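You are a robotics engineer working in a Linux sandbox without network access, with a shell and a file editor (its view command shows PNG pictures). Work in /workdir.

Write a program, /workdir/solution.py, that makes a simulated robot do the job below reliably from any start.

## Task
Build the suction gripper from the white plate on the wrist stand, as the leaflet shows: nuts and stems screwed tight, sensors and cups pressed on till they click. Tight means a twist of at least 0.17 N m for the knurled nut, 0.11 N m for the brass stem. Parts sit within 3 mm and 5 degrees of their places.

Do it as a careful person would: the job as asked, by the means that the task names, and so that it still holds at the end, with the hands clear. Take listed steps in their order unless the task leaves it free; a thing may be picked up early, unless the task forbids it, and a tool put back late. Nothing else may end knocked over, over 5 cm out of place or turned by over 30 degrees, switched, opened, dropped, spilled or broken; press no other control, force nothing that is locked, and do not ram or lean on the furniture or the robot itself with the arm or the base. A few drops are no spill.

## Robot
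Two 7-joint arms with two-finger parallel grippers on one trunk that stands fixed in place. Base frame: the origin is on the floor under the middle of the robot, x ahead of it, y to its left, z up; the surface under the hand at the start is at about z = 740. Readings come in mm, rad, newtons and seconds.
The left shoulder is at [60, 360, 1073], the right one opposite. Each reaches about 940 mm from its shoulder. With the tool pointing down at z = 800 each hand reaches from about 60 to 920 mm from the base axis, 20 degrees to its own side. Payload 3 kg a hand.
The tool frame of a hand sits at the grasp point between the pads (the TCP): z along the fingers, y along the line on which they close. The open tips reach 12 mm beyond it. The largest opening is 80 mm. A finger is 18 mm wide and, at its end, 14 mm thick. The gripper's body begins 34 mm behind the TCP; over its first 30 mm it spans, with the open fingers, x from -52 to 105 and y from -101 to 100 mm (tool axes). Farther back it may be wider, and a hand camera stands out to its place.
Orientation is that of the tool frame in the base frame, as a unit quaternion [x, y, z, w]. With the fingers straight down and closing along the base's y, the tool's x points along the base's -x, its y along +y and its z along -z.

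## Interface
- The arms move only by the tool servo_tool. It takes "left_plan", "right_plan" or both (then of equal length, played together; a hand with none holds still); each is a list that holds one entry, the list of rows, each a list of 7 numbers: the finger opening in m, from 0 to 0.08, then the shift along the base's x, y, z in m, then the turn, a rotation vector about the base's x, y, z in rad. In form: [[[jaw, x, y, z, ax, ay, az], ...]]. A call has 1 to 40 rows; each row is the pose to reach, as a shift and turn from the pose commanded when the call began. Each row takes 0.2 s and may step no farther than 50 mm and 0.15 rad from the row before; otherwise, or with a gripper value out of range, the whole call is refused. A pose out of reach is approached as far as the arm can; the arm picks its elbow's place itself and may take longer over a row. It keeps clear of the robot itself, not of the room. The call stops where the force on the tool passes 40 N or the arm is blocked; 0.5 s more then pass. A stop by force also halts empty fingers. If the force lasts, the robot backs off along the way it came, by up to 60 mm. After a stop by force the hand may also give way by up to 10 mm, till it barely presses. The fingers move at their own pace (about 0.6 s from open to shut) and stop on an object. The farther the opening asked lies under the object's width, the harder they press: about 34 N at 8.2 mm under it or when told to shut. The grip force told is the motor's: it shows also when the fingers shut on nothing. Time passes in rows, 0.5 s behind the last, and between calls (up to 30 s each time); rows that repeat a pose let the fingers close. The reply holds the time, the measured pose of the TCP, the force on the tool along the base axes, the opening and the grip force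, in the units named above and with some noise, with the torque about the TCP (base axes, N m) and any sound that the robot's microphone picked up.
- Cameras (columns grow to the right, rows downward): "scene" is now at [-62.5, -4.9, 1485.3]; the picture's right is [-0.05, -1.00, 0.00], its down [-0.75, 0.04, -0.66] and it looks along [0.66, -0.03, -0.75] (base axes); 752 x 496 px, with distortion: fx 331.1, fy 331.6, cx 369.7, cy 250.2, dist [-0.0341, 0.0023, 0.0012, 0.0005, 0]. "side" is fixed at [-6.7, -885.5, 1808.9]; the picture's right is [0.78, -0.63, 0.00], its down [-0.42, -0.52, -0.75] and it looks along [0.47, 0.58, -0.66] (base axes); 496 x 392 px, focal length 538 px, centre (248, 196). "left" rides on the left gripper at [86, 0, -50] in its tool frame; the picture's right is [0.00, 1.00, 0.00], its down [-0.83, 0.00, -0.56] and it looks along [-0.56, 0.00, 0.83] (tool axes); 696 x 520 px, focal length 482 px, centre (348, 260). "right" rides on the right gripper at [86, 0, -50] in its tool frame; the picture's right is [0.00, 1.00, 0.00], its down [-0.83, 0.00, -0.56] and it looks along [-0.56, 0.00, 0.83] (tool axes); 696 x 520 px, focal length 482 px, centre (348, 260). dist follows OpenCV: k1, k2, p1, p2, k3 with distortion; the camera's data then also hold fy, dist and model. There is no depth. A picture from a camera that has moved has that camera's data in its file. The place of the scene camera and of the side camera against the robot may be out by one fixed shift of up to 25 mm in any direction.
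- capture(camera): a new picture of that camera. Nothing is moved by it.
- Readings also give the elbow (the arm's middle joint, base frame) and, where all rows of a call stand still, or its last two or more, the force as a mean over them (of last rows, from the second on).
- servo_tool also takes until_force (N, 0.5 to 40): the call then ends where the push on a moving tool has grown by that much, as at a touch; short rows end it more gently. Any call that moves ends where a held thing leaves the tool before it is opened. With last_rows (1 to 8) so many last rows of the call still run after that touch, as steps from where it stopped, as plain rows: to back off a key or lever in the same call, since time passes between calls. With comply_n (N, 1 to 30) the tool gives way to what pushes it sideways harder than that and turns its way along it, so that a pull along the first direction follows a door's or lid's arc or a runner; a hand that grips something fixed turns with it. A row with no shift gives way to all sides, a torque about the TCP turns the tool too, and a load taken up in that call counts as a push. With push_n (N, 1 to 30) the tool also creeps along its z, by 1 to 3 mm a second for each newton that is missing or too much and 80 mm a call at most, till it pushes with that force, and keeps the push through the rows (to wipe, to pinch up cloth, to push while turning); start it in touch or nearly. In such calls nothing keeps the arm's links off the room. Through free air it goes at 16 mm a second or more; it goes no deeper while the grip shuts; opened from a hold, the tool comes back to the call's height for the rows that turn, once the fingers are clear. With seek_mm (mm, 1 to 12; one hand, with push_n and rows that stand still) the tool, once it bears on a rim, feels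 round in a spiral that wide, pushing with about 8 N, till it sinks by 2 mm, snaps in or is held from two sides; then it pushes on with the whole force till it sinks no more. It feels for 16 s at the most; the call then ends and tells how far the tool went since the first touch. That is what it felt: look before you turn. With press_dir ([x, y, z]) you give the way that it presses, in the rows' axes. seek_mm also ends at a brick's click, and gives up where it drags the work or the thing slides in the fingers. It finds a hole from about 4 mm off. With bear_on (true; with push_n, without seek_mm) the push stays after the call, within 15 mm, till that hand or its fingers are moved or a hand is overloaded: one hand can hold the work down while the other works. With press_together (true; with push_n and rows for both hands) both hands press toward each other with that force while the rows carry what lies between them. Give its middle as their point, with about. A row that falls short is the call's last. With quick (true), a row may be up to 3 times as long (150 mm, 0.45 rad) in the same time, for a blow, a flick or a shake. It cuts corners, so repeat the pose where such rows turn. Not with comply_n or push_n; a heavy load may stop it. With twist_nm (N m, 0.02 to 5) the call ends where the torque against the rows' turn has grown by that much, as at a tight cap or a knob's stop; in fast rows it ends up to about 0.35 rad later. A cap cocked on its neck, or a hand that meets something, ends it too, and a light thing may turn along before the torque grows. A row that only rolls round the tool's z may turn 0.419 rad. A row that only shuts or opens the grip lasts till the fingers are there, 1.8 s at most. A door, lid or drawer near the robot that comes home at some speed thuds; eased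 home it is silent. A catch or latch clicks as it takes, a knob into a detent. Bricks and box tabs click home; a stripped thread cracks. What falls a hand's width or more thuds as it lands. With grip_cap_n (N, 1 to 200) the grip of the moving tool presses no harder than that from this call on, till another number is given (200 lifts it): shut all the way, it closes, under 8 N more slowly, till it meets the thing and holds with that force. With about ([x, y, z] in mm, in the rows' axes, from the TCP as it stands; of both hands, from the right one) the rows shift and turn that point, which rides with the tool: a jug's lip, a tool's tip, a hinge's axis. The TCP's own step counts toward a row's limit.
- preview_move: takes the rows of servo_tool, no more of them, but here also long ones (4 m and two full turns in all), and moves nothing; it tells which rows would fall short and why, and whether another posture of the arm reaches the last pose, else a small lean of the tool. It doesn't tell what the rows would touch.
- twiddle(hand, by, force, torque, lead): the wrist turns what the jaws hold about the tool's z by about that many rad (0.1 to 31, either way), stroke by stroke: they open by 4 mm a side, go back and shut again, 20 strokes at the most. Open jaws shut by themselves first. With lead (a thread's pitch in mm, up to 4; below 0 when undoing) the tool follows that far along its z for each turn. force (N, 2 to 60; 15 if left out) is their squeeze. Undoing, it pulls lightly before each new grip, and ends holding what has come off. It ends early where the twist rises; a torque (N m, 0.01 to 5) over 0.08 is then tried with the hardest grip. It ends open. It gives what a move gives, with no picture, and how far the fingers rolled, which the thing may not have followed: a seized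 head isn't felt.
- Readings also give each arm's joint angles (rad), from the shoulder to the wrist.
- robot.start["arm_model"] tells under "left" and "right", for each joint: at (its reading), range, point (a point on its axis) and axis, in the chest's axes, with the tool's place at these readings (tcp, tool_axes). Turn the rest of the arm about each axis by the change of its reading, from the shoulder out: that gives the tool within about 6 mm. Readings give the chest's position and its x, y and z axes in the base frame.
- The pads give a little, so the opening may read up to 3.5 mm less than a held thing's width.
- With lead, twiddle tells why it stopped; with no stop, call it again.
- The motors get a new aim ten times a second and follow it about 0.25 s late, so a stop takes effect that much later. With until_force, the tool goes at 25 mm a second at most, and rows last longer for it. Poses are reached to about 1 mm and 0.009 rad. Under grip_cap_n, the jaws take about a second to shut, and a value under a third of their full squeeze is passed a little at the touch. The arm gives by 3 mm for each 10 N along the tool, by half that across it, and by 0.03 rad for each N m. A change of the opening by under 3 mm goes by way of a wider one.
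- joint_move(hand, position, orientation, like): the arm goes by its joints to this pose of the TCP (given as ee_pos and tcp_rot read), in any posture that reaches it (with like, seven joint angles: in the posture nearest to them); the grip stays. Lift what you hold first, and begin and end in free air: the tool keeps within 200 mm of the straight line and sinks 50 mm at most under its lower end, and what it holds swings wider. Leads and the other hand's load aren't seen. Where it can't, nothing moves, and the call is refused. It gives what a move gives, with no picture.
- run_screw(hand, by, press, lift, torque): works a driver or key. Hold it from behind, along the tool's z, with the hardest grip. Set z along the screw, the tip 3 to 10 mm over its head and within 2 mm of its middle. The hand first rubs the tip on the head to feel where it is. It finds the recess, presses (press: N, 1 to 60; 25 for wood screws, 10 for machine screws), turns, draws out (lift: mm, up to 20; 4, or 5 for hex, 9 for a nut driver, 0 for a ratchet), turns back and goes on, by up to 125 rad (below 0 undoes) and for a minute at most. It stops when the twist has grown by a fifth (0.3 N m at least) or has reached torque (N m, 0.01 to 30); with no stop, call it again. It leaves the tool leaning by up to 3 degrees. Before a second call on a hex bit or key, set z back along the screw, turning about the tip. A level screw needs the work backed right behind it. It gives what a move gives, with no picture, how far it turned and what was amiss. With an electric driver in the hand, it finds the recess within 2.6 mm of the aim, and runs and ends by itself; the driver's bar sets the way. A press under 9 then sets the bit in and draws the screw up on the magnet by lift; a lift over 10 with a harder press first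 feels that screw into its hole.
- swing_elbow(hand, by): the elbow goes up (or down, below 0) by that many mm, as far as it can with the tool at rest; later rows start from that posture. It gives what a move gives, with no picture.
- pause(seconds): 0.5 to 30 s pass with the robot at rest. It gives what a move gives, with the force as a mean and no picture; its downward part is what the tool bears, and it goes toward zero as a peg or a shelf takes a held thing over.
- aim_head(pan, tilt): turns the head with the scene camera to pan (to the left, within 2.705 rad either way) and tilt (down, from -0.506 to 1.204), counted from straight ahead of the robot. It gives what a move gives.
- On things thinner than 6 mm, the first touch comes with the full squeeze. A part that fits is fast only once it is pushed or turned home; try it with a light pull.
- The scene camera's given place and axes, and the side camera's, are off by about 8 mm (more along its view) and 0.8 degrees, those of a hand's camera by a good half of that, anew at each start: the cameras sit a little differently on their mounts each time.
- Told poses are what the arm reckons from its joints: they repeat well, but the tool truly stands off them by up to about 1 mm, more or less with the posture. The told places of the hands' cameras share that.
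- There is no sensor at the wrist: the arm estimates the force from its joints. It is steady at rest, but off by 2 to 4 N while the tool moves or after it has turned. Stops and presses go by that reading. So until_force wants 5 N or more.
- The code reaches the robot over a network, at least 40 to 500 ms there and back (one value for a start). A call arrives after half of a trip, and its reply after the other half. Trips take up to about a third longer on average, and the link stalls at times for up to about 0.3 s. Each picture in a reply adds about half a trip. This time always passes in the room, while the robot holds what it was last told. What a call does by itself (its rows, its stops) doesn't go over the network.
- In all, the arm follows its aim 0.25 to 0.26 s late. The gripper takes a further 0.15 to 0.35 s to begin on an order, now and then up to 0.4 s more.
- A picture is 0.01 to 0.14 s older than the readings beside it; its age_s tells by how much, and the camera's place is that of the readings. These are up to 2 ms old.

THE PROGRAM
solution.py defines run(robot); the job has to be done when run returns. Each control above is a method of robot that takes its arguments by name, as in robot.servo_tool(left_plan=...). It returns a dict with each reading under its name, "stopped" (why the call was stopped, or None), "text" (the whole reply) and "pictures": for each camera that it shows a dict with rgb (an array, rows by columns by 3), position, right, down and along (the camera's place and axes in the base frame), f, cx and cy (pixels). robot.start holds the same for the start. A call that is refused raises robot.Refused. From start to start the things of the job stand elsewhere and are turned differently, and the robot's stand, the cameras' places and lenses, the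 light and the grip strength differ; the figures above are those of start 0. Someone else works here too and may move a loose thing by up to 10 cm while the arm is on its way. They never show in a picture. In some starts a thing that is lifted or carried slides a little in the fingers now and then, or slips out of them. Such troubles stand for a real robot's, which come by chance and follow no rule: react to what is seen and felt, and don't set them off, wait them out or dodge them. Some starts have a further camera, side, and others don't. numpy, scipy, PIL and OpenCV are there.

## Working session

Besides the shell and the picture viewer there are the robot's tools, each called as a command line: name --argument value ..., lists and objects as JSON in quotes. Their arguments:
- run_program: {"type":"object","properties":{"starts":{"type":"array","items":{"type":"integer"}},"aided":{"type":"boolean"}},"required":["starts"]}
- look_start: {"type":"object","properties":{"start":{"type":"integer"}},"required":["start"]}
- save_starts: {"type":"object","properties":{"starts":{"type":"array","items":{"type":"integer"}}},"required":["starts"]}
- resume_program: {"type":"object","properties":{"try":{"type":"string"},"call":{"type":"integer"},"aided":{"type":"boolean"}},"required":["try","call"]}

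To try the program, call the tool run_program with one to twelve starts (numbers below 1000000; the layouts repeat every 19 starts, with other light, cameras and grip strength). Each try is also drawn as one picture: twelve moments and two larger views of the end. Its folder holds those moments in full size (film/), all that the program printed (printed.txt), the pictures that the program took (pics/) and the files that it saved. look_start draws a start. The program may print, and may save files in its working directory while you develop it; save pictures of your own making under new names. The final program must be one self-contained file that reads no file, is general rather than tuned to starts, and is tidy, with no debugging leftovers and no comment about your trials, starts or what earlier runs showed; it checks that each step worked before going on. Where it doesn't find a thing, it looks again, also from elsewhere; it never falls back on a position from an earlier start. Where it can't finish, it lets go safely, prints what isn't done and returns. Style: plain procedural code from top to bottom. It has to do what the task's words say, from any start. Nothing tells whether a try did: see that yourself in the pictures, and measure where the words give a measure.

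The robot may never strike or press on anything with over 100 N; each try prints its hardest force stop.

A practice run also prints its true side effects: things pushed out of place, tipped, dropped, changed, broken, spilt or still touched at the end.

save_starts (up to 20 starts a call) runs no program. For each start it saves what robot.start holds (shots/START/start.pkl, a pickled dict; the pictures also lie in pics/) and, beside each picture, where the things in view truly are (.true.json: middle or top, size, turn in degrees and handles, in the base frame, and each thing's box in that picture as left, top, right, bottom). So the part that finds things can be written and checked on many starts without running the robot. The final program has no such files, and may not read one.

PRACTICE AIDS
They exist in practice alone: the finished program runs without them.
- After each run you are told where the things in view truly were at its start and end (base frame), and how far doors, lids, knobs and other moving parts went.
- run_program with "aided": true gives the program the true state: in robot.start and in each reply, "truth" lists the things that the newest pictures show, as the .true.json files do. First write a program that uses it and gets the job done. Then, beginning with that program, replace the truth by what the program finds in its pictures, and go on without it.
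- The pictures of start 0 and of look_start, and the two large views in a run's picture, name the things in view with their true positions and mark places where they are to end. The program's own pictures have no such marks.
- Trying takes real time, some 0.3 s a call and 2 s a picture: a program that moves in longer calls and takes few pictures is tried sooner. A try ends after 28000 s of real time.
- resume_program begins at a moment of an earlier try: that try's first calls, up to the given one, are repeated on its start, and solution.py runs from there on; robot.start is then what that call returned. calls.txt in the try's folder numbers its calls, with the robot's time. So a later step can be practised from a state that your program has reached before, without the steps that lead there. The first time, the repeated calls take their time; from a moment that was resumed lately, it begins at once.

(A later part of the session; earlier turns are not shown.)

```bash
cd /workdir/dev; ls -la . src; wc -l src/*.py; cat src/1_head.py src/2_pictures.py
```

```text
.:
total 104
drwxr-xr-x 3 agent agent 4096 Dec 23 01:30 .
drwxr-xr-x 7 agent agent 4096 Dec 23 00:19 ..
-rw-r--r-- 1 agent agent  220 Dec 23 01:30 allmock.sh
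-rw-r--r-- 1 agent agent  719 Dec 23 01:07 build.py
-rw-r--r-- 1 agent agent 1469 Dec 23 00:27 col.py
-rw-r--r-- 1 agent agent 2542 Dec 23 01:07 devhooks.py
-rw-r--r-- 1 agent agent  330 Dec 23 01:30 ed.py
-rw-r--r-- 1 agent agent 1154 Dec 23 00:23 geo1.py
-rw-r--r-- 1 agent agent 1261 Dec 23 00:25 geo2.py
-rw-r--r-- 1 agent agent 2854 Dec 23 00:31 lib0.py
-rw-r--r-- 1 agent agent  767 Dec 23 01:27 map.py
-rw-r--r-- 1 agent agent 7556 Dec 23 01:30 mock.py
-rw-r--r-- 1 agent agent 1493 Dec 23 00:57 off.py
drwxr-xr-x 2 agent agent 4096 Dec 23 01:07 src
-rw-r--r-- 1 agent agent  536 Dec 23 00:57 t1.py
-rw-r--r-- 1 agent agent  311 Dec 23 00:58 t2.py
-rw-r--r-- 1 agent agent 1940 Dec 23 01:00 t3.py
-rw-r--r-- 1 agent agent  827 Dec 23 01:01 t4.py
-rw-r--r-- 1 agent agent 1074 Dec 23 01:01 t5.py
-rw-r--r-- 1 agent agent  804 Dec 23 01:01 t6.py
-rw-r--r-- 1 agent agent  598 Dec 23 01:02 t7.py
-rw-r--r-- 1 agent agent  480 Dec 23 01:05 t8.py
-rw-r--r-- 1 agent agent  768 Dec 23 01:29 t9.py
-rw-r--r-- 1 agent agent 3541 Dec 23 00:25 v0.py

src:
total 88
drwxr-xr-x 2 agent agent  4096 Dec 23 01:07 .
drwxr-xr-x 3 agent agent  4096 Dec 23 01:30 ..
-rw-r--r-- 1 agent agent  6539 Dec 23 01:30 1_head.py
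-rw-r--r-- 1 agent agent  9938 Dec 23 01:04 2_pictures.py
-rw-r--r-- 1 agent agent  9682 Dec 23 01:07 3_finding.py
-rw-r--r-- 1 agent agent 10061 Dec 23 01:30 4_motion.py
-rw-r--r-- 1 agent agent  5503 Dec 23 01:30 5_stock.py
-rw-r--r-- 1 agent agent 12385 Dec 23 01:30 6_handling.py
-rw-r--r-- 1 agent agent 10528 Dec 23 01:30 7_fitting.py
  153 src/1_head.py
  198 src/2_pictures.py
  168 src/3_finding.py
  222 src/4_motion.py
  106 src/5_stock.py
  254 src/6_handling.py
  224 src/7_fitting.py
 1325 total
"""Builds the suction gripper on the wrist stand in the leaflet's order: spacer, plate, nuts, stems, sensors, cups.

Lengths are in mm and angles in rad, in the base frame. A thing is a dict with its kind, the place "p" of the middle
of its foot and its axes "R". A hand's pose is (x, y, z, yaw, pitch): the fingers always close along a level line,
yaw is counted on without wrapping, and a pitch above 0 leans the hand over to the side of its camera.
"""
import cv2
import numpy as np
from scipy.ndimage import map_coordinates
from scipy.optimize import least_squares
from scipy.spatial import ConvexHull
from scipy.spatial.transform import Rotation

TABLE = 740.0
SIDE = {"left": 1, "right": -1}
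UP = np.array([0.0, 0.0, 1.0])
CAMERA_IN_TOOL = np.array([86.0, 0.0, -50.0])
CAMERA_AXES_IN_TOOL = np.array([[0, 1, 0], [-0.8269, 0, -0.5623], [-0.5623, 0, 0.8269]])

# All that is known of the robot and the bench; run() fills it in.
cell = {}


class Setback(Exception):
    """A step did not work out; the bench is looked over and the step is tried again."""


# ---------------------------------------------------------------------------------------------------------------------
# The shapes of the things, each a list of convex pieces in the thing's own frame
# ---------------------------------------------------------------------------------------------------------------------

def lathe(*profile, sides=32, x=0.0, y=0.0):
    """The corners of a round piece with the given (radius, height) profile."""
    angles = np.arange(sides) * 2 * np.pi / sides
    return np.array([[x + r * np.cos(a), y + r * np.sin(a), z] for r, z in profile for a in angles])


def slab(length, width, *heights):
    return np.array([[i * length / 2, j * width / 2, z] for i in (-1, 1) for j in (-1, 1) for z in heights])


STUDS = (-26, 26)
FLANGE_TOP, STUD_TOP = 50.0, 88.0
SHAPES = {
    "stand": [slab(140, 100, 0, 10), lathe((27, 10), (27, 38)), lathe((40, 38), (40, FLANGE_TOP))]
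             + [lathe((3.9, FLANGE_TOP), (3.9, STUD_TOP - 1), (3, STUD_TOP), x=x) for x in STUDS],
    "leaflet": [np.vstack([slab(420, 193, 0), slab(420, 4, 265)])],
    "holder": [slab(160, 104, 0, 17)],
    "rest": [slab(200, 12, 0, 4)] + [slab(12, 70, 0, 12) + [x, 0, 0] for x in (-104, 104)],
    "spacer": [np.vstack([slab(90, 48, 1.5, 16.5), slab(87.5, 45.5, 0, 18)])],
    "plate": [slab(380, 56, 0, 8)],
    "nut": [lathe((11.2, 0), (12, 1), (12, 13), (11.2, 14))],
    "stem": [lathe((4.2, 0), (4.9, 1), (4.9, 7)), lathe((10.9, 7), (10.9, 24), sides=6),
             lathe((4.5, 24), (4.5, 32), (3.3, 34))],
    "sensor": [lathe((5.2, 0), (6, 1), (6, 10.5)), lathe((8, 10.5), (8, 34)), lathe((7.5, 34), (7.5, 44), (6.7, 45))],
    "cup": [lathe((10.5, 0), (10.5, 12)), lathe((10.5, 12), (17.5, 16), (17.5, 18), (11, 22)),
            lathe((11, 22), (19, 29), (19, 30))],
}
HOLES = {
    "spacer": [lathe((4.8, 18), x=x) for x in STUDS],
    "plate": [lathe((r, 8), x=side * x) for x, r in ((26, 4.75), (85, 5.65), (125, 6.65), (165, 5.65))
              for side in (-1, 1)],
}
SCREWS = [lathe((6, 10), (5.3, 16), x=x, y=y) for x in (-56, 56) for y in (-36, 36)]
# What marks an empty seat, in the frame of the part that is to sit there: the stud or the hole's rim.
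SEAT_MARKS = {"nut": [([lathe((3.9, 1), (3.9, 11), (3, 12))], "rgb")], "stem": [([lathe((5.65, 7))], "dark")],
              "sensor": [([lathe((6.65, 10.5))], "dark")]}
COLOUR = {"leaflet": "not green", "spacer": "blue", "nut": "black", "stem": "brass", "sensor": "orange", "cup": "black"}
# Where along the plate the small parts go.
SEATS = {"nut": STUDS, "stem": (-165, -85, 85, 165), "sensor": (-125, 125), "cup": (-165, -85, 85, 165)}
STEPS = [("spacer", 0), ("plate", 0)] + [(kind, offset) for kind in SEATS for offset in SEATS[kind]]
# For each part: the height over its foot at which it is held and its width there; then the height over the bench of
# its foot when it is home, and how far over that it meets its seat and has entered it.
GRIP_HEIGHT = {"spacer": 15, "plate": 9, "nut": 15, "stem": 22, "sensor": 32, "cup": 25}
LYING_GRIP = {"nut": 7, "stem": 17, "sensor": 33, "cup": 23}
WIDTH = {"spacer": 48, "plate": 56, "nut": 24, "stem": 21, "sensor": 16, "cup": 37}
HOME = {"spacer": 50, "plate": 68, "nut": 76, "stem": 69, "sensor": 65.5, "cup": 93}
MEETS = {"spacer": 38, "plate": 20, "nut": 12, "stem": 7, "sensor": 10.5, "cup": 10}
ENTERED = {"spacer": 2, "plate": 2, "nut": 10, "stem": 5.3, "sensor": 9.3, "cup": 8.5}
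# The twist in N m that counts as tight, and the turns that it takes at least to get there.
TIGHT = {"nut": 0.17, "stem": 0.11}
TURNS = {"nut": 6.0, "stem": 2.5}
LEAD = 1.25
# The ways in which a small part can rest: the tilt of its axis and the height of its foot.
RESTS = {"nut": [(0, 0), (np.pi / 2, 11.5)], "stem": [(0, 0), (np.pi / 2, 9.5)], "sensor": [(0, 0), (np.pi / 2, 8)],
         "cup": [(0, 0), (np.pi, 30), (1.45, 15.3), (1.16, 9.6)]}


def turned(yaw, tilt=0.0):
    """Axes that are tilted about y and then turned about z."""
    c, s, ct, st = np.cos(yaw), np.sin(yaw), np.cos(tilt), np.sin(tilt)
    return np.array([[c * ct, -s, c * st], [s * ct, c, s * st], [-st, 0, ct]])


def make(kind, place, axes):
    return {"kind": kind, "p": np.array(place, float), "R": axes, "fitted": False}


def placed(thing, points):
    return np.asarray(points, float) @ thing["R"].T + thing["p"]


def seen_from(frame, thing):
    """The thing in the frame's own axes."""
    return dict(thing, p=(thing["p"] - frame["p"]) @ frame["R"], R=frame["R"].T @ thing["R"])


def carried_by(frame, thing):
    return dict(thing, p=placed(frame, thing["p"]), R=frame["R"] @ thing["R"])


def heading(thing):
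    return np.arctan2(-thing["R"][0, 1], thing["R"][1, 1])


def tilt_of(thing):
    return np.arccos(np.clip(thing["R"][2, 2], -1, 1))


def height_of(kind):
    return SHAPES[kind][-1][:, 2].max()


def middle(thing):
    return placed(thing, UP * height_of(thing["kind"]) / 2)


def things_of(*kinds):
    return [thing for thing in cell["things"] if thing["kind"] in kinds]


def loose(*kinds):
    return [thing for thing in things_of(*kinds) if not thing["fitted"]]


def others(thing):
    return [other for other in cell["things"] if other is not thing]


def the(kind):
    if not things_of(kind):
        raise Setback(f"the {kind} is not to be seen")
    return things_of(kind)[0]


def wrapped(angle, period=2 * np.pi):
    return (angle + period / 2) % period - period / 2


def span(vector):
    return np.linalg.norm(vector, axis=-1)


# ---------------------------------------------------------------------------------------------------------------------
# Pictures
# ---------------------------------------------------------------------------------------------------------------------

def ramp(values, none, full):
    return np.clip((values - none) / (full - none), 0, 1)


def make_view(hand, picture):
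    """A hand camera's picture with its geometry and one map for each colour, judged against the bench's green."""
    rgb = picture["rgb"].astype(np.float32)
    if hand not in cell["tint"]:
        green = (rgb[..., 1] > 1.1 * rgb[..., 0]) & (rgb[..., 1] > rgb[..., 2])
        if green.mean() < 0.05:
            raise Setback("the bench is not to be seen")
        cell["tint"][hand] = np.median(rgb[green], axis=0)
    rgb /= cell["tint"][hand]
    smooth = cv2.GaussianBlur(rgb, (0, 0), 0.9) + 0.02
    light = smooth[..., 1]
    red, blue = smooth[..., 0] / light, smooth[..., 2] / light
    warm = ramp(blue, 0.85, 0.6) * ramp(light, 0.1, 0.2)
    plain = ramp(red, 1.08, 1.22) * ramp(blue, 0.85, 1.0)
    green = ramp(red, 1.22, 1.08) * ramp(blue, 0.65, 0.85) * ramp(blue, 1.5, 1.25) * ramp(light, 0.15, 0.3)
    left, _, right = np.linalg.svd(np.array([picture["right"], picture["down"], picture["along"]], float))
    return mounted({
        "hand": hand, "told_eye": np.array(picture["position"], float), "told_axes": left @ right,
        "f": picture["f"], "centre": np.array([picture["cx"], picture["cy"]]) - 0.5,
        "rgb": cv2.GaussianBlur(rgb, (0, 0), 0.6), "light": light, "dark": -light,
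        "green": green, "not green": 1 - green,
        "grey": plain * ramp(light, 0.4, 0.6),
        "black": np.maximum(plain * ramp(light, 0.85, 0.65), ramp(light, 0.48, 0.3) * (1 - warm)),
        "brass": warm * ramp(red, 2.15, 1.9),
        "orange": ramp(red, 1.6, 2.1) * ramp(blue, 1.0, 0.8),
        "blue": ramp(blue / red, 1.4, 2.0),
    }, cell["mount"][hand])


def mounted(view, mount):
    """The view with its camera shifted and turned on the mount; "floor" is the row where the fingers begin."""
    view = dict(view, eye=view["told_eye"] + mount[:3] @ view["told_axes"],
                axes=Rotation.from_rotvec(mount[3:]).as_matrix() @ view["told_axes"])
    tips = view["told_eye"] + ([9, 0, 12] - CAMERA_IN_TOOL) @ CAMERA_AXES_IN_TOOL.T @ view["told_axes"]
    view["floor"] = min(project(view, tips)[1] - (8 if mount.any() else 50), len(view["light"]) - 2)
    return view


def project(view, points):
    local = (points - view["eye"]) @ view["axes"].T
    return local[..., :2] / np.maximum(local[..., 2:], 5) * view["f"] + view["centre"]


def on_level(view, pixels, z):
    """Where the rays through the pixels meet the height z."""
    rays = (np.asarray(pixels) - view["centre"]) / view["f"] @ view["axes"][:2] + view["axes"][2]
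    return view["eye"] + rays * (z - view["eye"][2]) / np.minimum(rays[..., 2:], -0.01)


def pixels_per_mm(view, point):
    return view["f"] / max((point - view["eye"]) @ view["axes"][2], 5)


def in_sight(view, pixels):
    return ((pixels > 2) & (pixels < [view["light"].shape[1] - 3, view["floor"]])).all(axis=-1)


def sample(image, pixels):
    if image.ndim == 3:
        return np.stack([sample(image[..., i], pixels) for i in range(3)], axis=-1)
    return map_coordinates(image, [pixels[..., 1], pixels[..., 0]], order=1, mode="nearest")


def hull(view, corners):
    """The corners on a convex piece's outline, in order, and their pixels."""
    pixels = project(view, corners)
    order = cv2.convexHull(pixels.astype(np.float32), returnPoints=False).ravel()
    return corners[order], pixels[order]


def within(polygon, pixels):
    sides = np.roll(polygon, -1, axis=0) - polygon
    offsets = pixels[:, None] - polygon
    return (sides[:, 0] * offsets[..., 1] >= sides[:, 1] * offsets[..., 0]).all(axis=1)


def outline(view, thing, pieces):
    """Points on the visible outline of the thing's pieces, in its own frame, with the picture's outward normals."""
    hulls = [hull(view, placed(thing, piece)) for piece in pieces]
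    points, normals = [], []
    for corners, polygon in hulls:
        sides = np.roll(polygon, -1, axis=0) - polygon
        ends = np.cumsum(span(sides))
        count = int(np.clip(ends[-1] / 3, 16, 90))
        along = (np.arange(count) + 0.5) * ends[-1] / count
        side = np.searchsorted(ends, along)
        share = ((ends[side] - along) / span(sides[side]))[:, None]
        point = share * corners[side] + (1 - share) * np.roll(corners, -1, axis=0)[side]
        normal = sides[side, ::-1] * [1, -1] / span(sides[side])[:, None]
        outside = project(view, point) + normal
        seen = in_sight(view, outside)
        for cover in (other for _, other in hulls if other is not polygon):
            seen &= ~within(cover, outside)
        points.append((point[seen] - thing["p"]) @ thing["R"])
        normals.append(normal[seen])
    return np.vstack(points), np.vstack(normals)


def edge_offsets(image, pixels, normals, reach):
    """How far along each normal the strongest edge lies, and its strength; a colour map has to fall outward."""
    steps = np.linspace(-reach, reach, 2 * int(reach * 2) + 3)
    line = pixels[:, None] + normals[:, None] * steps[:, None]
    fall = sample(image, line - 0.8 * normals[:, None]) - sample(image, line + 0.8 * normals[:, None])
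    fall = span(fall) if image.ndim == 3 else fall
    best = (fall * (1 - 0.4 * (steps / reach) ** 2)).argmax(axis=1)
    strength = fall[np.arange(len(best)), best]
    weights = np.maximum(fall - 0.6 * strength[:, None], 0) * (abs(steps - steps[best, None]) < 1.5) + 1e-9
    return weights @ steps / weights.sum(axis=1), strength


def fit(views, thing, features, slack, reaches, frame=np.eye(3)):
    """Shifts and turns a thing till its outlines lie on the pictures' edges.

    features: (pieces, name of the image) pairs. slack: the likely shift along and turn about each axis of the frame.
    reaches: how far to search in each round. Returns the moved thing and the share of the outline that met an edge.
    """
    thing, moved, share = dict(thing), np.zeros(6), 0.0
    prior = np.diag(1 / np.maximum(slack, 1e-6) ** 2)
    for reach in reaches:
        pivot, slopes, offsets, strengths, widths = middle(thing), [], [], [], []
        for view in views:
            for pieces, image in features:
                local, normals = outline(view, thing, pieces)
                if len(local) == 0:
                    continue
                points = placed(thing, local)
                pixels = project(view, points)
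                width = max(reach * pixels_per_mm(view, points.mean(axis=0)), 1.5)
                offset, strength = edge_offsets(view[image], pixels, normals, width)
                slope = np.stack([((project(view, points + 0.1 * axis) - pixels) * normals).sum(axis=1) / 0.1
                                  for axis in np.eye(3)], axis=1)
                slopes.append(np.hstack([slope @ frame, np.cross(points - pivot, slope) @ frame]))
                offsets.append(offset)
                strengths.append(ramp(strength, 0.04, 0.15))
                widths.append(np.full(len(offset), width))
        if not slopes:
            return thing, 0.0
        slopes, offsets, strengths, widths = map(np.concatenate, (slopes, offsets, strengths, widths))
        step = np.zeros(6)
        for scale in (1.0, 0.5, 0.3, 0.2, 0.2):
            weights = 0.3 * strengths / (1 + ((offsets - slopes @ step) / np.maximum(scale * widths, 0.6)) ** 2)
            step = np.linalg.solve(slopes.T * weights @ slopes + prior, slopes.T * weights @ offsets - prior @ moved)
        moved += step
        turn = Rotation.from_rotvec(frame @ step[3:]).as_matrix()
        thing.update(p=pivot + frame @ step[:3] + turn @ (thing["p"] - pivot), R=turn @ thing["R"])
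        share = np.mean((abs(offsets - slopes @ step) < 1.2) & (strengths > 0.3))
    return thing, share


def silhouette(view, thing, pieces, corner=(0, 0), size=None):
    mask = np.zeros(view["light"].shape if size is None else size[::-1], np.uint8)
    for piece in pieces:
        cv2.fillConvexPoly(mask, np.round((hull(view, placed(thing, piece))[1] - corner) * 8).astype(np.int32), 1,
                           shift=3)
    return mask


def grown(mask, pixels):
    return cv2.dilate(mask, cv2.getStructuringElement(cv2.MORPH_ELLIPSE, (2 * int(pixels) + 1,) * 2))


def coloured(kind, tilt=0.0):
    """A thing's pieces with the colours that they show; an upright sensor's body mirrors the green bench."""
    if kind == "sensor":
        return [(SHAPES[kind][2:], "orange")] + [(SHAPES[kind][:2], "grey")] * int(tilt > 1)
    return [(SHAPES[kind][2:3] if kind == "stand" else SHAPES[kind], COLOUR.get(kind, "grey"))]


def contrast(view, thing, pieces, colour):
    """The share of a colour inside the pieces' silhouette less that just outside; None if they are out of sight."""
    pixels = project(view, placed(thing, np.vstack(pieces)))
    if not in_sight(view, pixels).all():
        return None
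    rim = max(2.5 * pixels_per_mm(view, thing["p"]), 2)
    low, high = np.maximum(pixels.min(axis=0) - rim - 1, 0).astype(int), (pixels.max(axis=0) + rim + 2).astype(int)
    patch = view[colour][low[1]:high[1], low[0]:high[0]]
    inside = silhouette(view, thing, pieces, low, patch.shape[::-1])
    return patch[inside > 0].mean() - patch[grown(inside, rim) > inside].mean()


def likeness(views, thing):
    """How well a thing matches the better half of the views that show its place, from 0 to 1."""
    means = []
    for pieces, colour in coloured(thing["kind"], tilt_of(thing)):
        scores = [contrast(view, thing, pieces, colour) for view in views]
        scores = sorted((score for score in scores if score is not None), reverse=True)
        means.append(np.mean(scores[:len(scores) // 2 + 1]) if scores else 0.0)
    return np.mean(means)
```

```bash
cd /workdir/dev; cat src/3_finding.py src/4_motion.py
```

```text
# ---------------------------------------------------------------------------------------------------------------------
# Finding the things
# ---------------------------------------------------------------------------------------------------------------------

# Charts are level maps of the bench, with x along their columns and y along their rows.
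CHART_CORNER, CHART_SIZE, CHART_STEP = np.array([250.0, -800.0]), (450, 800), 2.0


def on_chart(points):
    return (np.asarray(points)[..., :2] - CHART_CORNER) / CHART_STEP


def chart(views, colour, z):
    """A colour at the height z, as the mean over the views that show each place."""
    total, count = np.zeros((2, *CHART_SIZE[::-1]), np.float32)
    for view in views:
        lens = np.array([[view["f"], 0, view["centre"][0]], [0, view["f"], view["centre"][1]], [0, 0, 1]])
        level = np.column_stack([np.eye(3, 2) * CHART_STEP, np.append(CHART_CORNER, z) - view["eye"]])
        image = view[colour][:int(view["floor"])]
        for layer, source in ((total, image), (count, np.ones_like(image))):
            layer += cv2.warpPerspective(source, lens @ view["axes"] @ level, CHART_SIZE,
                                         flags=cv2.INTER_LINEAR | cv2.WARP_INVERSE_MAP)
    return total / np.maximum(count, 1)


def footprint(thing, pieces):
    mask = np.zeros(CHART_SIZE[::-1], np.uint8)
    for piece in pieces:
        corners = np.round(on_chart(placed(thing, piece)) * 8).astype(np.int32)
        cv2.fillConvexPoly(mask, cv2.convexHull(corners), 1, shift=3)
    return mask


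def find_bench(views):
    green = cv2.erode((chart(views, "green", TABLE) > 0.6).astype(np.uint8), np.ones((5, 5)))
    patches = cv2.findContours(green, cv2.RETR_EXTERNAL, cv2.CHAIN_APPROX_SIMPLE)[0]
    if not patches:
        raise Setback("the bench is not to be seen")
    return cv2.fillConvexPoly(np.zeros_like(green), cv2.convexHull(max(patches, key=cv2.contourArea)), 1)


def matches(image, pieces, hidden, yaw):
    """For each place on a chart, the colour inside the pieces' footprint less that around it, where not hidden."""
    centre, half = np.array(CHART_SIZE) // 2, int(span(np.vstack(pieces)[:, :2]).max() / CHART_STEP) + 8
    model = make("model", [*(CHART_CORNER + centre * CHART_STEP), 0], turned(yaw))
    window = np.s_[centre[1] - half:centre[1] + half + 1, centre[0] - half:centre[0] + half + 1]
    inside = footprint(model, pieces)[window]
    around = grown(inside, 5) > footprint(model, pieces + hidden)[window]
    return cv2.filter2D(image, -1, inside / inside.sum() - around / around.sum(), borderType=cv2.BORDER_CONSTANT)


def features_of(thing):
    """The outlines by which a thing is placed finely."""
    kind = thing["kind"]
    if kind == "stand":
        return [([lathe((40, FLANGE_TOP - 0.5))], "rgb"), (SHAPES[kind][3:], "rgb"), (SHAPES[kind][:3], "rgb"),
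                (SCREWS, "grey")]
    return coloured(kind, tilt_of(thing)) + [(HOLES[kind], "dark") if kind in HOLES else (SHAPES[kind], "rgb")]


def find_large(views, kind, support=TABLE):
    """The best match for a large thing, or None. Of the leaflet, only the strip at its front edge is charted truly."""
    pieces, colour = coloured(kind)[0]
    pieces, hidden = ([slab(420, 50, 0) + [0, 71.5, 0]], pieces) if kind == "leaflet" else (pieces, [])
    image = chart(views, colour, support + pieces[0][:, 2].max()) * cell["bench"]
    for other in things_of("plate", "holder", "stand") if kind != "spacer" else []:
        image *= 1 - footprint(other, SHAPES[other["kind"]])
    yaws = np.radians(np.arange(0, 180, 3))
    peaks = [cv2.minMaxLoc(matches(image, pieces, hidden, yaw)) for yaw in (yaws[:1] if kind == "stand" else yaws)]
    best = np.argmax([peak[1] for peak in peaks])
    _, score, _, (column, row) = peaks[best]
    if score < 0.45:
        return None
    if kind == "stand":
        image = cv2.getRectSubPix(chart(views, "grey", support + 13), (101, 101), (column, row))
        best = np.argmax([matches(image, SCREWS, [], yaw)[48:53, 48:53].max() for yaw in yaws])
    thing = make(kind, [*(CHART_CORNER + np.array([column, row]) * CHART_STEP), support], turned(yaws[best]))
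    return dict(fit(views, thing, features_of(thing), [10, 10, 0, 0, 0, 0.1], (8, 4, 3))[0], score=score)


def solve_mount(views, plate):
    """The camera's true seat on the hand, from views of the plate; also the error that is left, in pixels."""
    holes = np.array([rim.mean(axis=0) for rim in HOLES["plate"]])
    sightings = []
    for view in views:
        rough = fit([view], plate, coloured("plate"), [10, 10, 5, 0.01, 0.01, 0.03], (18, 10, 4))[0]
        dark = (view["light"] < 0.6 * np.median(view["light"][silhouette(view, rough, SHAPES["plate"]) > 0]))
        _, _, stats, blobs = cv2.connectedComponentsWithStats(dark.astype(np.uint8))
        for hole, rim in zip(holes, HOLES["plate"]):
            place = placed(rough, hole)
            spots = on_level(view, blobs, place[2])
            areas = stats[:, 4] / pixels_per_mm(view, place) ** 2
            spots = spots[(span(spots - place) < 16) & (areas > 35) & (areas < 260)]
            if len(spots) == 1 and in_sight(view, project(view, spots[0] + 1.3 * (rim - hole))).all():
                seen, share = fit([view], dict(rough, p=rough["p"] + spots[0] - place), [([rim], "dark")],
                                  [3, 3, 0, 0, 0, 0], (1.5, 1))
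                if share > 0.6:
                    sightings.append((view, hole, project(view, placed(seen, hole))))
    if len({id(view) for view, _, _ in sightings}) < len(views) or len(sightings) < 3 * len(views):
        return np.zeros(6), np.inf

    def errors(guess):
        shifted = make("plate", plate["p"] + [*guess[6:8], 0], turned(heading(plate) + guess[8]))
        return np.concatenate([project(mounted(view, guess[:6]), placed(shifted, hole)) - pixel
                               for view, hole, pixel in sightings] + [guess[:3] / 15, guess[3:6] / 0.02])

    result = least_squares(errors, np.zeros(9), x_scale=[1, 1, 1, 0.005, 0.005, 0.005, 1, 1, 0.005], loss="soft_l1")
    return result.x[:6], np.sqrt(np.mean(result.fun[:-6] ** 2))


def supports(place):
    """The heights of what a part could rest on at this place."""
    heights = [TABLE]
    for thing in things_of("stand", "holder", "plate", "spacer"):
        piece = SHAPES[thing["kind"]][0]
        if (abs((place - thing["p"]) @ thing["R"])[:2] < piece.max(axis=0)[:2]).all():
            heights.append(thing["p"][2] + piece[:, 2].max())
    return heights


def settled(views, thing, reaches, give=0.0):
    """A small part fitted to the views as it rests, with its score; give is the slack of its height."""
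    turning = 0.3 if thing["kind"] == "stem" or abs(thing["R"][2, 2]) < 0.9 else 0
    thing, share = fit(views, thing, features_of(thing), [5, 5, give, 0, 0, turning], reaches)
    return dict(thing, score=(2 * likeness(views, thing) + share) / 3 - 0.05 * (tilt_of(thing) > 0.5))


def explain(views, view, pixel, kinds):
    """The small part that best accounts for a patch of colour, or None."""
    levels = {level for z in (0, 25, 50, 75, 100) for level in supports(on_level(view, pixel, TABLE + z))}
    guesses = []
    for kind in kinds:
        centre = np.vstack(coloured(kind)[0][0]).mean(axis=0)
        for (tilt, foot), level in ((rest, level) for rest in RESTS[kind] for level in levels):
            for yaw in np.arange(0, 6.28, np.pi / 12) if np.sin(tilt) > 0.1 else (0, 0.5) if kind == "stem" else (0,):
                lift = turned(yaw, tilt) @ centre
                guess = make(kind, on_level(view, pixel, level + foot + lift[2]) - lift, turned(yaw, tilt))
                if level in supports(middle(guess)):
                    guesses.append((likeness(views, guess), guess))
    guesses.sort(key=lambda pair: -pair[0])
    fitted = [settled(views, guess, (4, 2, 1.5)) for score, guess in guesses[:12]
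              if score > max(0.25, guesses[0][0] - 0.15)]
    return max((thing for thing in fitted if thing["score"] > 0.4), key=lambda thing: thing["score"], default=None)


def find_small(views, kinds):
    """Adds the small parts of these kinds that the views show and that are not known yet."""
    patches = []
    for view, colour in ((view, colour) for view in views for colour in sorted({COLOUR[kind] for kind in kinds})):
        scale = pixels_per_mm(view, on_level(view, view["centre"], TABLE))
        mask = cv2.morphologyEx((view[colour][:int(view["floor"])] > 0.5).astype(np.uint8), cv2.MORPH_CLOSE,
                                np.ones((int(2 * scale) | 1,) * 2))
        mask = grown(1 - grown(1 - mask, 2.5 * scale), 2.5 * scale)
        _, _, stats, centres = cv2.connectedComponentsWithStats(mask)
        for area, pixel in zip(stats[1:, 4], centres[1:]):
            place = on_level(view, pixel, TABLE + 15)
            if area > (200 if colour == "black" else 70) * pixels_per_mm(view, place) ** 2 \
                    and sample(cell["bench"], on_chart(place[None]))[0]:
                patches.append((span(pixel - view["centre"] + [0, 80]), view, colour, pixel))
    for _, view, colour, pixel in sorted(patches, key=lambda patch: patch[0]):
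        known = [thing for thing in cell["things"] if COLOUR.get(thing["kind"]) == colour] + things_of("leaflet")
        if not any(within(hull(view, placed(thing, np.vstack(SHAPES[thing["kind"]])))[1], pixel[None])
                   for thing in known):
            part = explain(views, view, pixel, [kind for kind in SEATS if COLOUR[kind] == colour])
            if part and all(span(middle(part) - middle(thing)) > 14 for thing in known):
                cell["things"].append(part)


# ---------------------------------------------------------------------------------------------------------------------
# Room and reach
# ---------------------------------------------------------------------------------------------------------------------

def skin(pieces, step):
    """Points all over the pieces' faces, about a step apart."""
    points = []
    for corners in (piece[face] for piece in pieces for face in ConvexHull(piece).simplices):
        count = int(span(corners - np.roll(corners, 1, axis=0)).max() / step) + 1
        points += [np.array([i, j, count - i - j]) @ corners / count
                   for i in range(count + 1) for j in range(count + 1 - i)]
    points = np.array(points)
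    points = points[np.argsort(-span(points))]
    return points[np.unique(np.round(points / step), axis=0, return_index=True)[1]]


SKIN = {kind: skin(pieces, {"leaflet": 14, "holder": 8, "plate": 7}.get(kind, 5)) for kind, pieces in SHAPES.items()}
# Boxes in the tool frame round the gripper's body, the block on its back, the camera with its arm, and the wrist.
# They reach far back, so a pose that is clear can also be left along the fingers.
HAND_BOXES = [[(low, -half_width, -290), (high, half_width, front)] for low, high, half_width, front in (
    (-25, 25, 101, -34), (-52, 0, 21, -35), (68, 96, 21, -40), (0, 109, 21, -54), (-33, 33, 101, -65),
    (-54, 54, 101, -95))]


def obstacles(things, near=None):
    points = np.vstack([np.zeros(3)] + [placed(thing, SKIN[thing["kind"]]) for thing in things])
    return points if near is None else points[span(points - near[:3]) < 330]


def tool_at(pose):
    return make("tool", pose[:3], turned(pose[3], np.pi - pose[4]))


def backed(pose, distance, aside=0.0):
    """The pose drawn back along the fingers and shifted away from the camera's side."""
    return np.append(placed(tool_at(pose), [-aside, 0, -distance]), pose[3:])


def raised(pose, height):
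    return pose + [0, 0, height, 0, 0]


def clearance(pose, opening, points, load=None):
    """The gap between the hand with its load and the points; 0 where the hand would touch the bench."""
    pad, tip, root = opening / 2 + np.array([0, 14, 27])
    boxes = [[(-9, -tip, -8), (9, -pad, 12)], [(-9, pad, -8), (9, tip, 12)], [(-12, -root, -34), (12, root, -8)],
             *HAND_BOXES]
    frame = tool_at(pose)
    if pose[2] + (np.array(boxes) * frame["R"][2]).min(axis=1).sum(axis=1).min() < TABLE + 1.5:
        return 0.0
    if load:
        corners = placed(load, SKIN[load["kind"]])
        boxes.append([corners.min(axis=0), corners.max(axis=0)])
    local = (points - frame["p"]) @ frame["R"]
    return min(span(local - np.clip(local, low, high)).min(initial=99) for low, high in boxes)


def shoulder(hand):
    return np.add(cell["robot"].start["chest position"], cell["arms"][hand]["point"][0])


def bearing(hand, place):
    way = place[:3] - shoulder(hand)
    return np.arctan2(way[1], way[0])


def winding(hand, pose):
    """About how far the last joint stands from the middle of its range."""
    return pose[3] - bearing(hand, pose) - SIDE[hand] * np.mean(cell["arms"][hand]["range"][6])


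def strain(hand, pose):
    """A rough cost for coming near the arm's limits at this pose; inf beyond them."""
    fingers = tool_at(pose)["R"][:, 2]
    flange = pose[:3] - 207 * fingers - shoulder(hand)
    stretch = np.hypot(flange @ fingers, span(np.cross(flange, fingers)) - 88)
    outward = fingers @ turned(bearing(hand, pose))[:, 0]
    if not 230 < stretch < 705 or abs(winding(hand, pose)) > 2.55 or outward > 0.15 + stretch / 900:
        return np.inf
    return max(stretch - 640, 0) / 6 + 8 * max(abs(winding(hand, pose)) - 1.9, 0) + 10 * max(outward - 0.2, 0)


# ---------------------------------------------------------------------------------------------------------------------
# Moving the arms
# ---------------------------------------------------------------------------------------------------------------------

def reading(hand, name):
    return np.array(cell["reply"][f"{hand}_{name}"], float)


def tool_of(hand):
    return make("tool", reading(hand, "ee_pos"), Rotation.from_quat(reading(hand, "tcp_rot")).as_matrix())


def pose_of(hand):
    aim = cell["aim"][hand]
    rough = bearing(hand, aim["p"]) + SIDE[hand] * reading(hand, "joint angles")[6]
    return np.append(aim["p"], [rough + wrapped(heading(aim) - rough), np.arctan2(-aim["R"][2, 0], -aim["R"][2, 2])])


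def rows_to(hand, poses):
    aim = cell["aim"][hand]
    return [np.append(pose[:3] - aim["p"], Rotation.from_matrix(tool_at(pose)["R"] @ aim["R"].T).as_rotvec())
            for pose in poses]


def as_plan(hand, rows):
    return {f"{hand}_plan": [[[cell["jaw"][hand] / 1000] + (np.array(row) / [1000, 1000, 1000, 1, 1, 1]).tolist()
                              for row in rows]]}


def send(hand, rows, **options):
    """Plays rows of shifts and turns, and keeps track of the commanded pose from which the next ones count."""
    cell["reply"] = cell["robot"].servo_tool(**as_plan(hand, rows), **options)
    cell["heard"] += " ".join(line for line in cell["reply"]["text"].splitlines() if line.startswith("heard"))
    aim, now = cell["aim"][hand], tool_of(hand)
    shift = aim["p"] + rows[-1][:3] - now["p"]
    turn = (Rotation.from_rotvec(rows[-1][3:]) * Rotation.from_matrix(aim["R"] @ now["R"].T)).as_rotvec()
    trust = 0.7 if span(shift) < 1.8 and span(turn) < 0.02 and not cell["reply"]["stopped"] else 0.0
    cell["aim"][hand] = make("tool", now["p"] + trust * shift, Rotation.from_rotvec(trust * turn).as_matrix() @ now["R"])
    trace("send", hand, len(rows), options, now["p"], "off", shift, round(span(turn), 3), "F", reading(hand, "wrist_force"), "Tz", reading(hand, "ft_torque")[2], "open", reading(hand, "opening"), reading(hand, "grasp_force"), extra())  # DEV
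    if not {"until_force", "push_n", "twist_nm"} & set(options):
        if cell["reply"]["stopped"]:
            raise Setback(f"the {hand} arm was stopped: {cell['reply']['stopped']}")
        if span(shift) > 6 or span(turn) > 0.06:
            raise Setback(f"the {hand} arm fell short")


def between(corners, shift, turn):
    """Poses along the lines between the corners, no more than a shift and a turn apart; each corner comes twice."""
    poses = []
    for start, end in zip(corners, corners[1:]):
        count = np.ceil(max(span((end - start)[:3]) / shift, span((end - start)[3:]) / turn) - 0.01)
        if count > 0:
            poses += list(np.linspace(start, end, int(count) + 1)[1:]) + [end]
    return poses or [corners[-1]]


def move(hand, *corners, pace=45, **options):
    poses = between([pose_of(hand), *corners], pace, 0.135)
    while poses:
        turns = np.cumsum(span(np.diff(np.array([pose_of(hand)] + poses)[:, 3:], axis=0)))
        count = min(np.searchsorted(turns, 3.0), 40)
        send(hand, rows_to(hand, poses[:count]), **options)
        poses = [] if cell["reply"]["stopped"] else poses[count:]


def set_jaw(hand, opening, rows=1, **options):
    cell["jaw"][hand] = float(opening)
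    send(hand, np.zeros((rows, 6)), **options)


def roll(hand, angle, step=0.41, **options):
    """Turns the upright hand clockwise as seen from above, sinking as a thread would."""
    angles = np.linspace(0, angle, int(abs(angle) / step) + 2)[1:]
    send(hand, np.outer(angles, [0, 0, -LEAD / (2 * np.pi), 0, 0, -1]), **options)


def route(start, goal, opening, things, load=None):
    """The corners of the lowest way up, across and down that keeps well clear of the things."""
    points = obstacles(things)
    for z in np.arange(max(start[2], goal[2]), 1200, 20):
        ends = [raised(start, z - start[2]), raised(goal, z - goal[2])]
        if all(clearance(pose, opening, points, load) > 16 for pose in between(ends, 20, 0.12)):
            return ends + [goal]
    raise Setback("there is no clear way")


def can_reach(hand, *corners):
    rows = rows_to(hand, between([pose_of(hand), *corners], 400, 0.9))
    try:
        text = cell["robot"].preview_move(**as_plan(hand, rows))["text"]  # DEV
        trace("preview", hand, corners[-1], len(rows), text[:300])  # DEV
        return "every row is in reach" in text  # DEV
        return "every row is in reach" in cell["robot"].preview_move(**as_plan(hand, rows))["text"]
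    except cell["robot"].Refused:
        trace("preview refused", sys.exc_info()[1])  # DEV
        return False


def park(hand):
    goal = np.array([380.0, 560 * SIDE[hand], TABLE + 300, 0, 0])
    if span(pose_of(hand) - goal) > 10:
        move(hand, *route(pose_of(hand), goal, cell["jaw"][hand], cell["things"]))


def work_with(hand):
    """Gets the other arm out of the way."""
    park("left" if hand == "right" else "right")
    cell["hand"] = hand


def travel(hand, goal):
    work_with(hand)
    move(hand, *route(pose_of(hand), goal, max(cell["jaw"][hand], reading(hand, "opening")), cell["things"],
                      cell["load"]))


def look(hand):
    """A view from the hand's camera, whose told place is brought in line with the told pose of the tool."""
    picture = cell["robot"].capture(camera=hand)["pictures"][hand]
    offsets = cell["offsets"][hand]
    offsets.append(picture["position"] - placed(tool_of(hand), CAMERA_IN_TOOL))
    return make_view(hand, dict(picture, position=picture["position"] - np.median(offsets[-5:], axis=0)))


def look_from(hand, pose):
    travel(hand, pose)
    return look(hand)


def look_closely(hand, pose, above=0.0):
    """Two views, a steep and a slanting one, of the place where the fingers would be at this pose."""
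    points, views = obstacles(cell["things"]), []
    for distance, aside in ((110, 40), (50, 0)):
        spots = [backed(pose, distance + above + more, shift) for more in range(0, 200, 15) for shift in (aside, 0)]
        spots = (spot for spot in spots
                 if strain(hand, spot) < np.inf and clearance(spot, cell["jaw"][hand], points) > 17)
        views.append(look_from(hand, next(spots, backed(pose, distance + above))))
    return views
```

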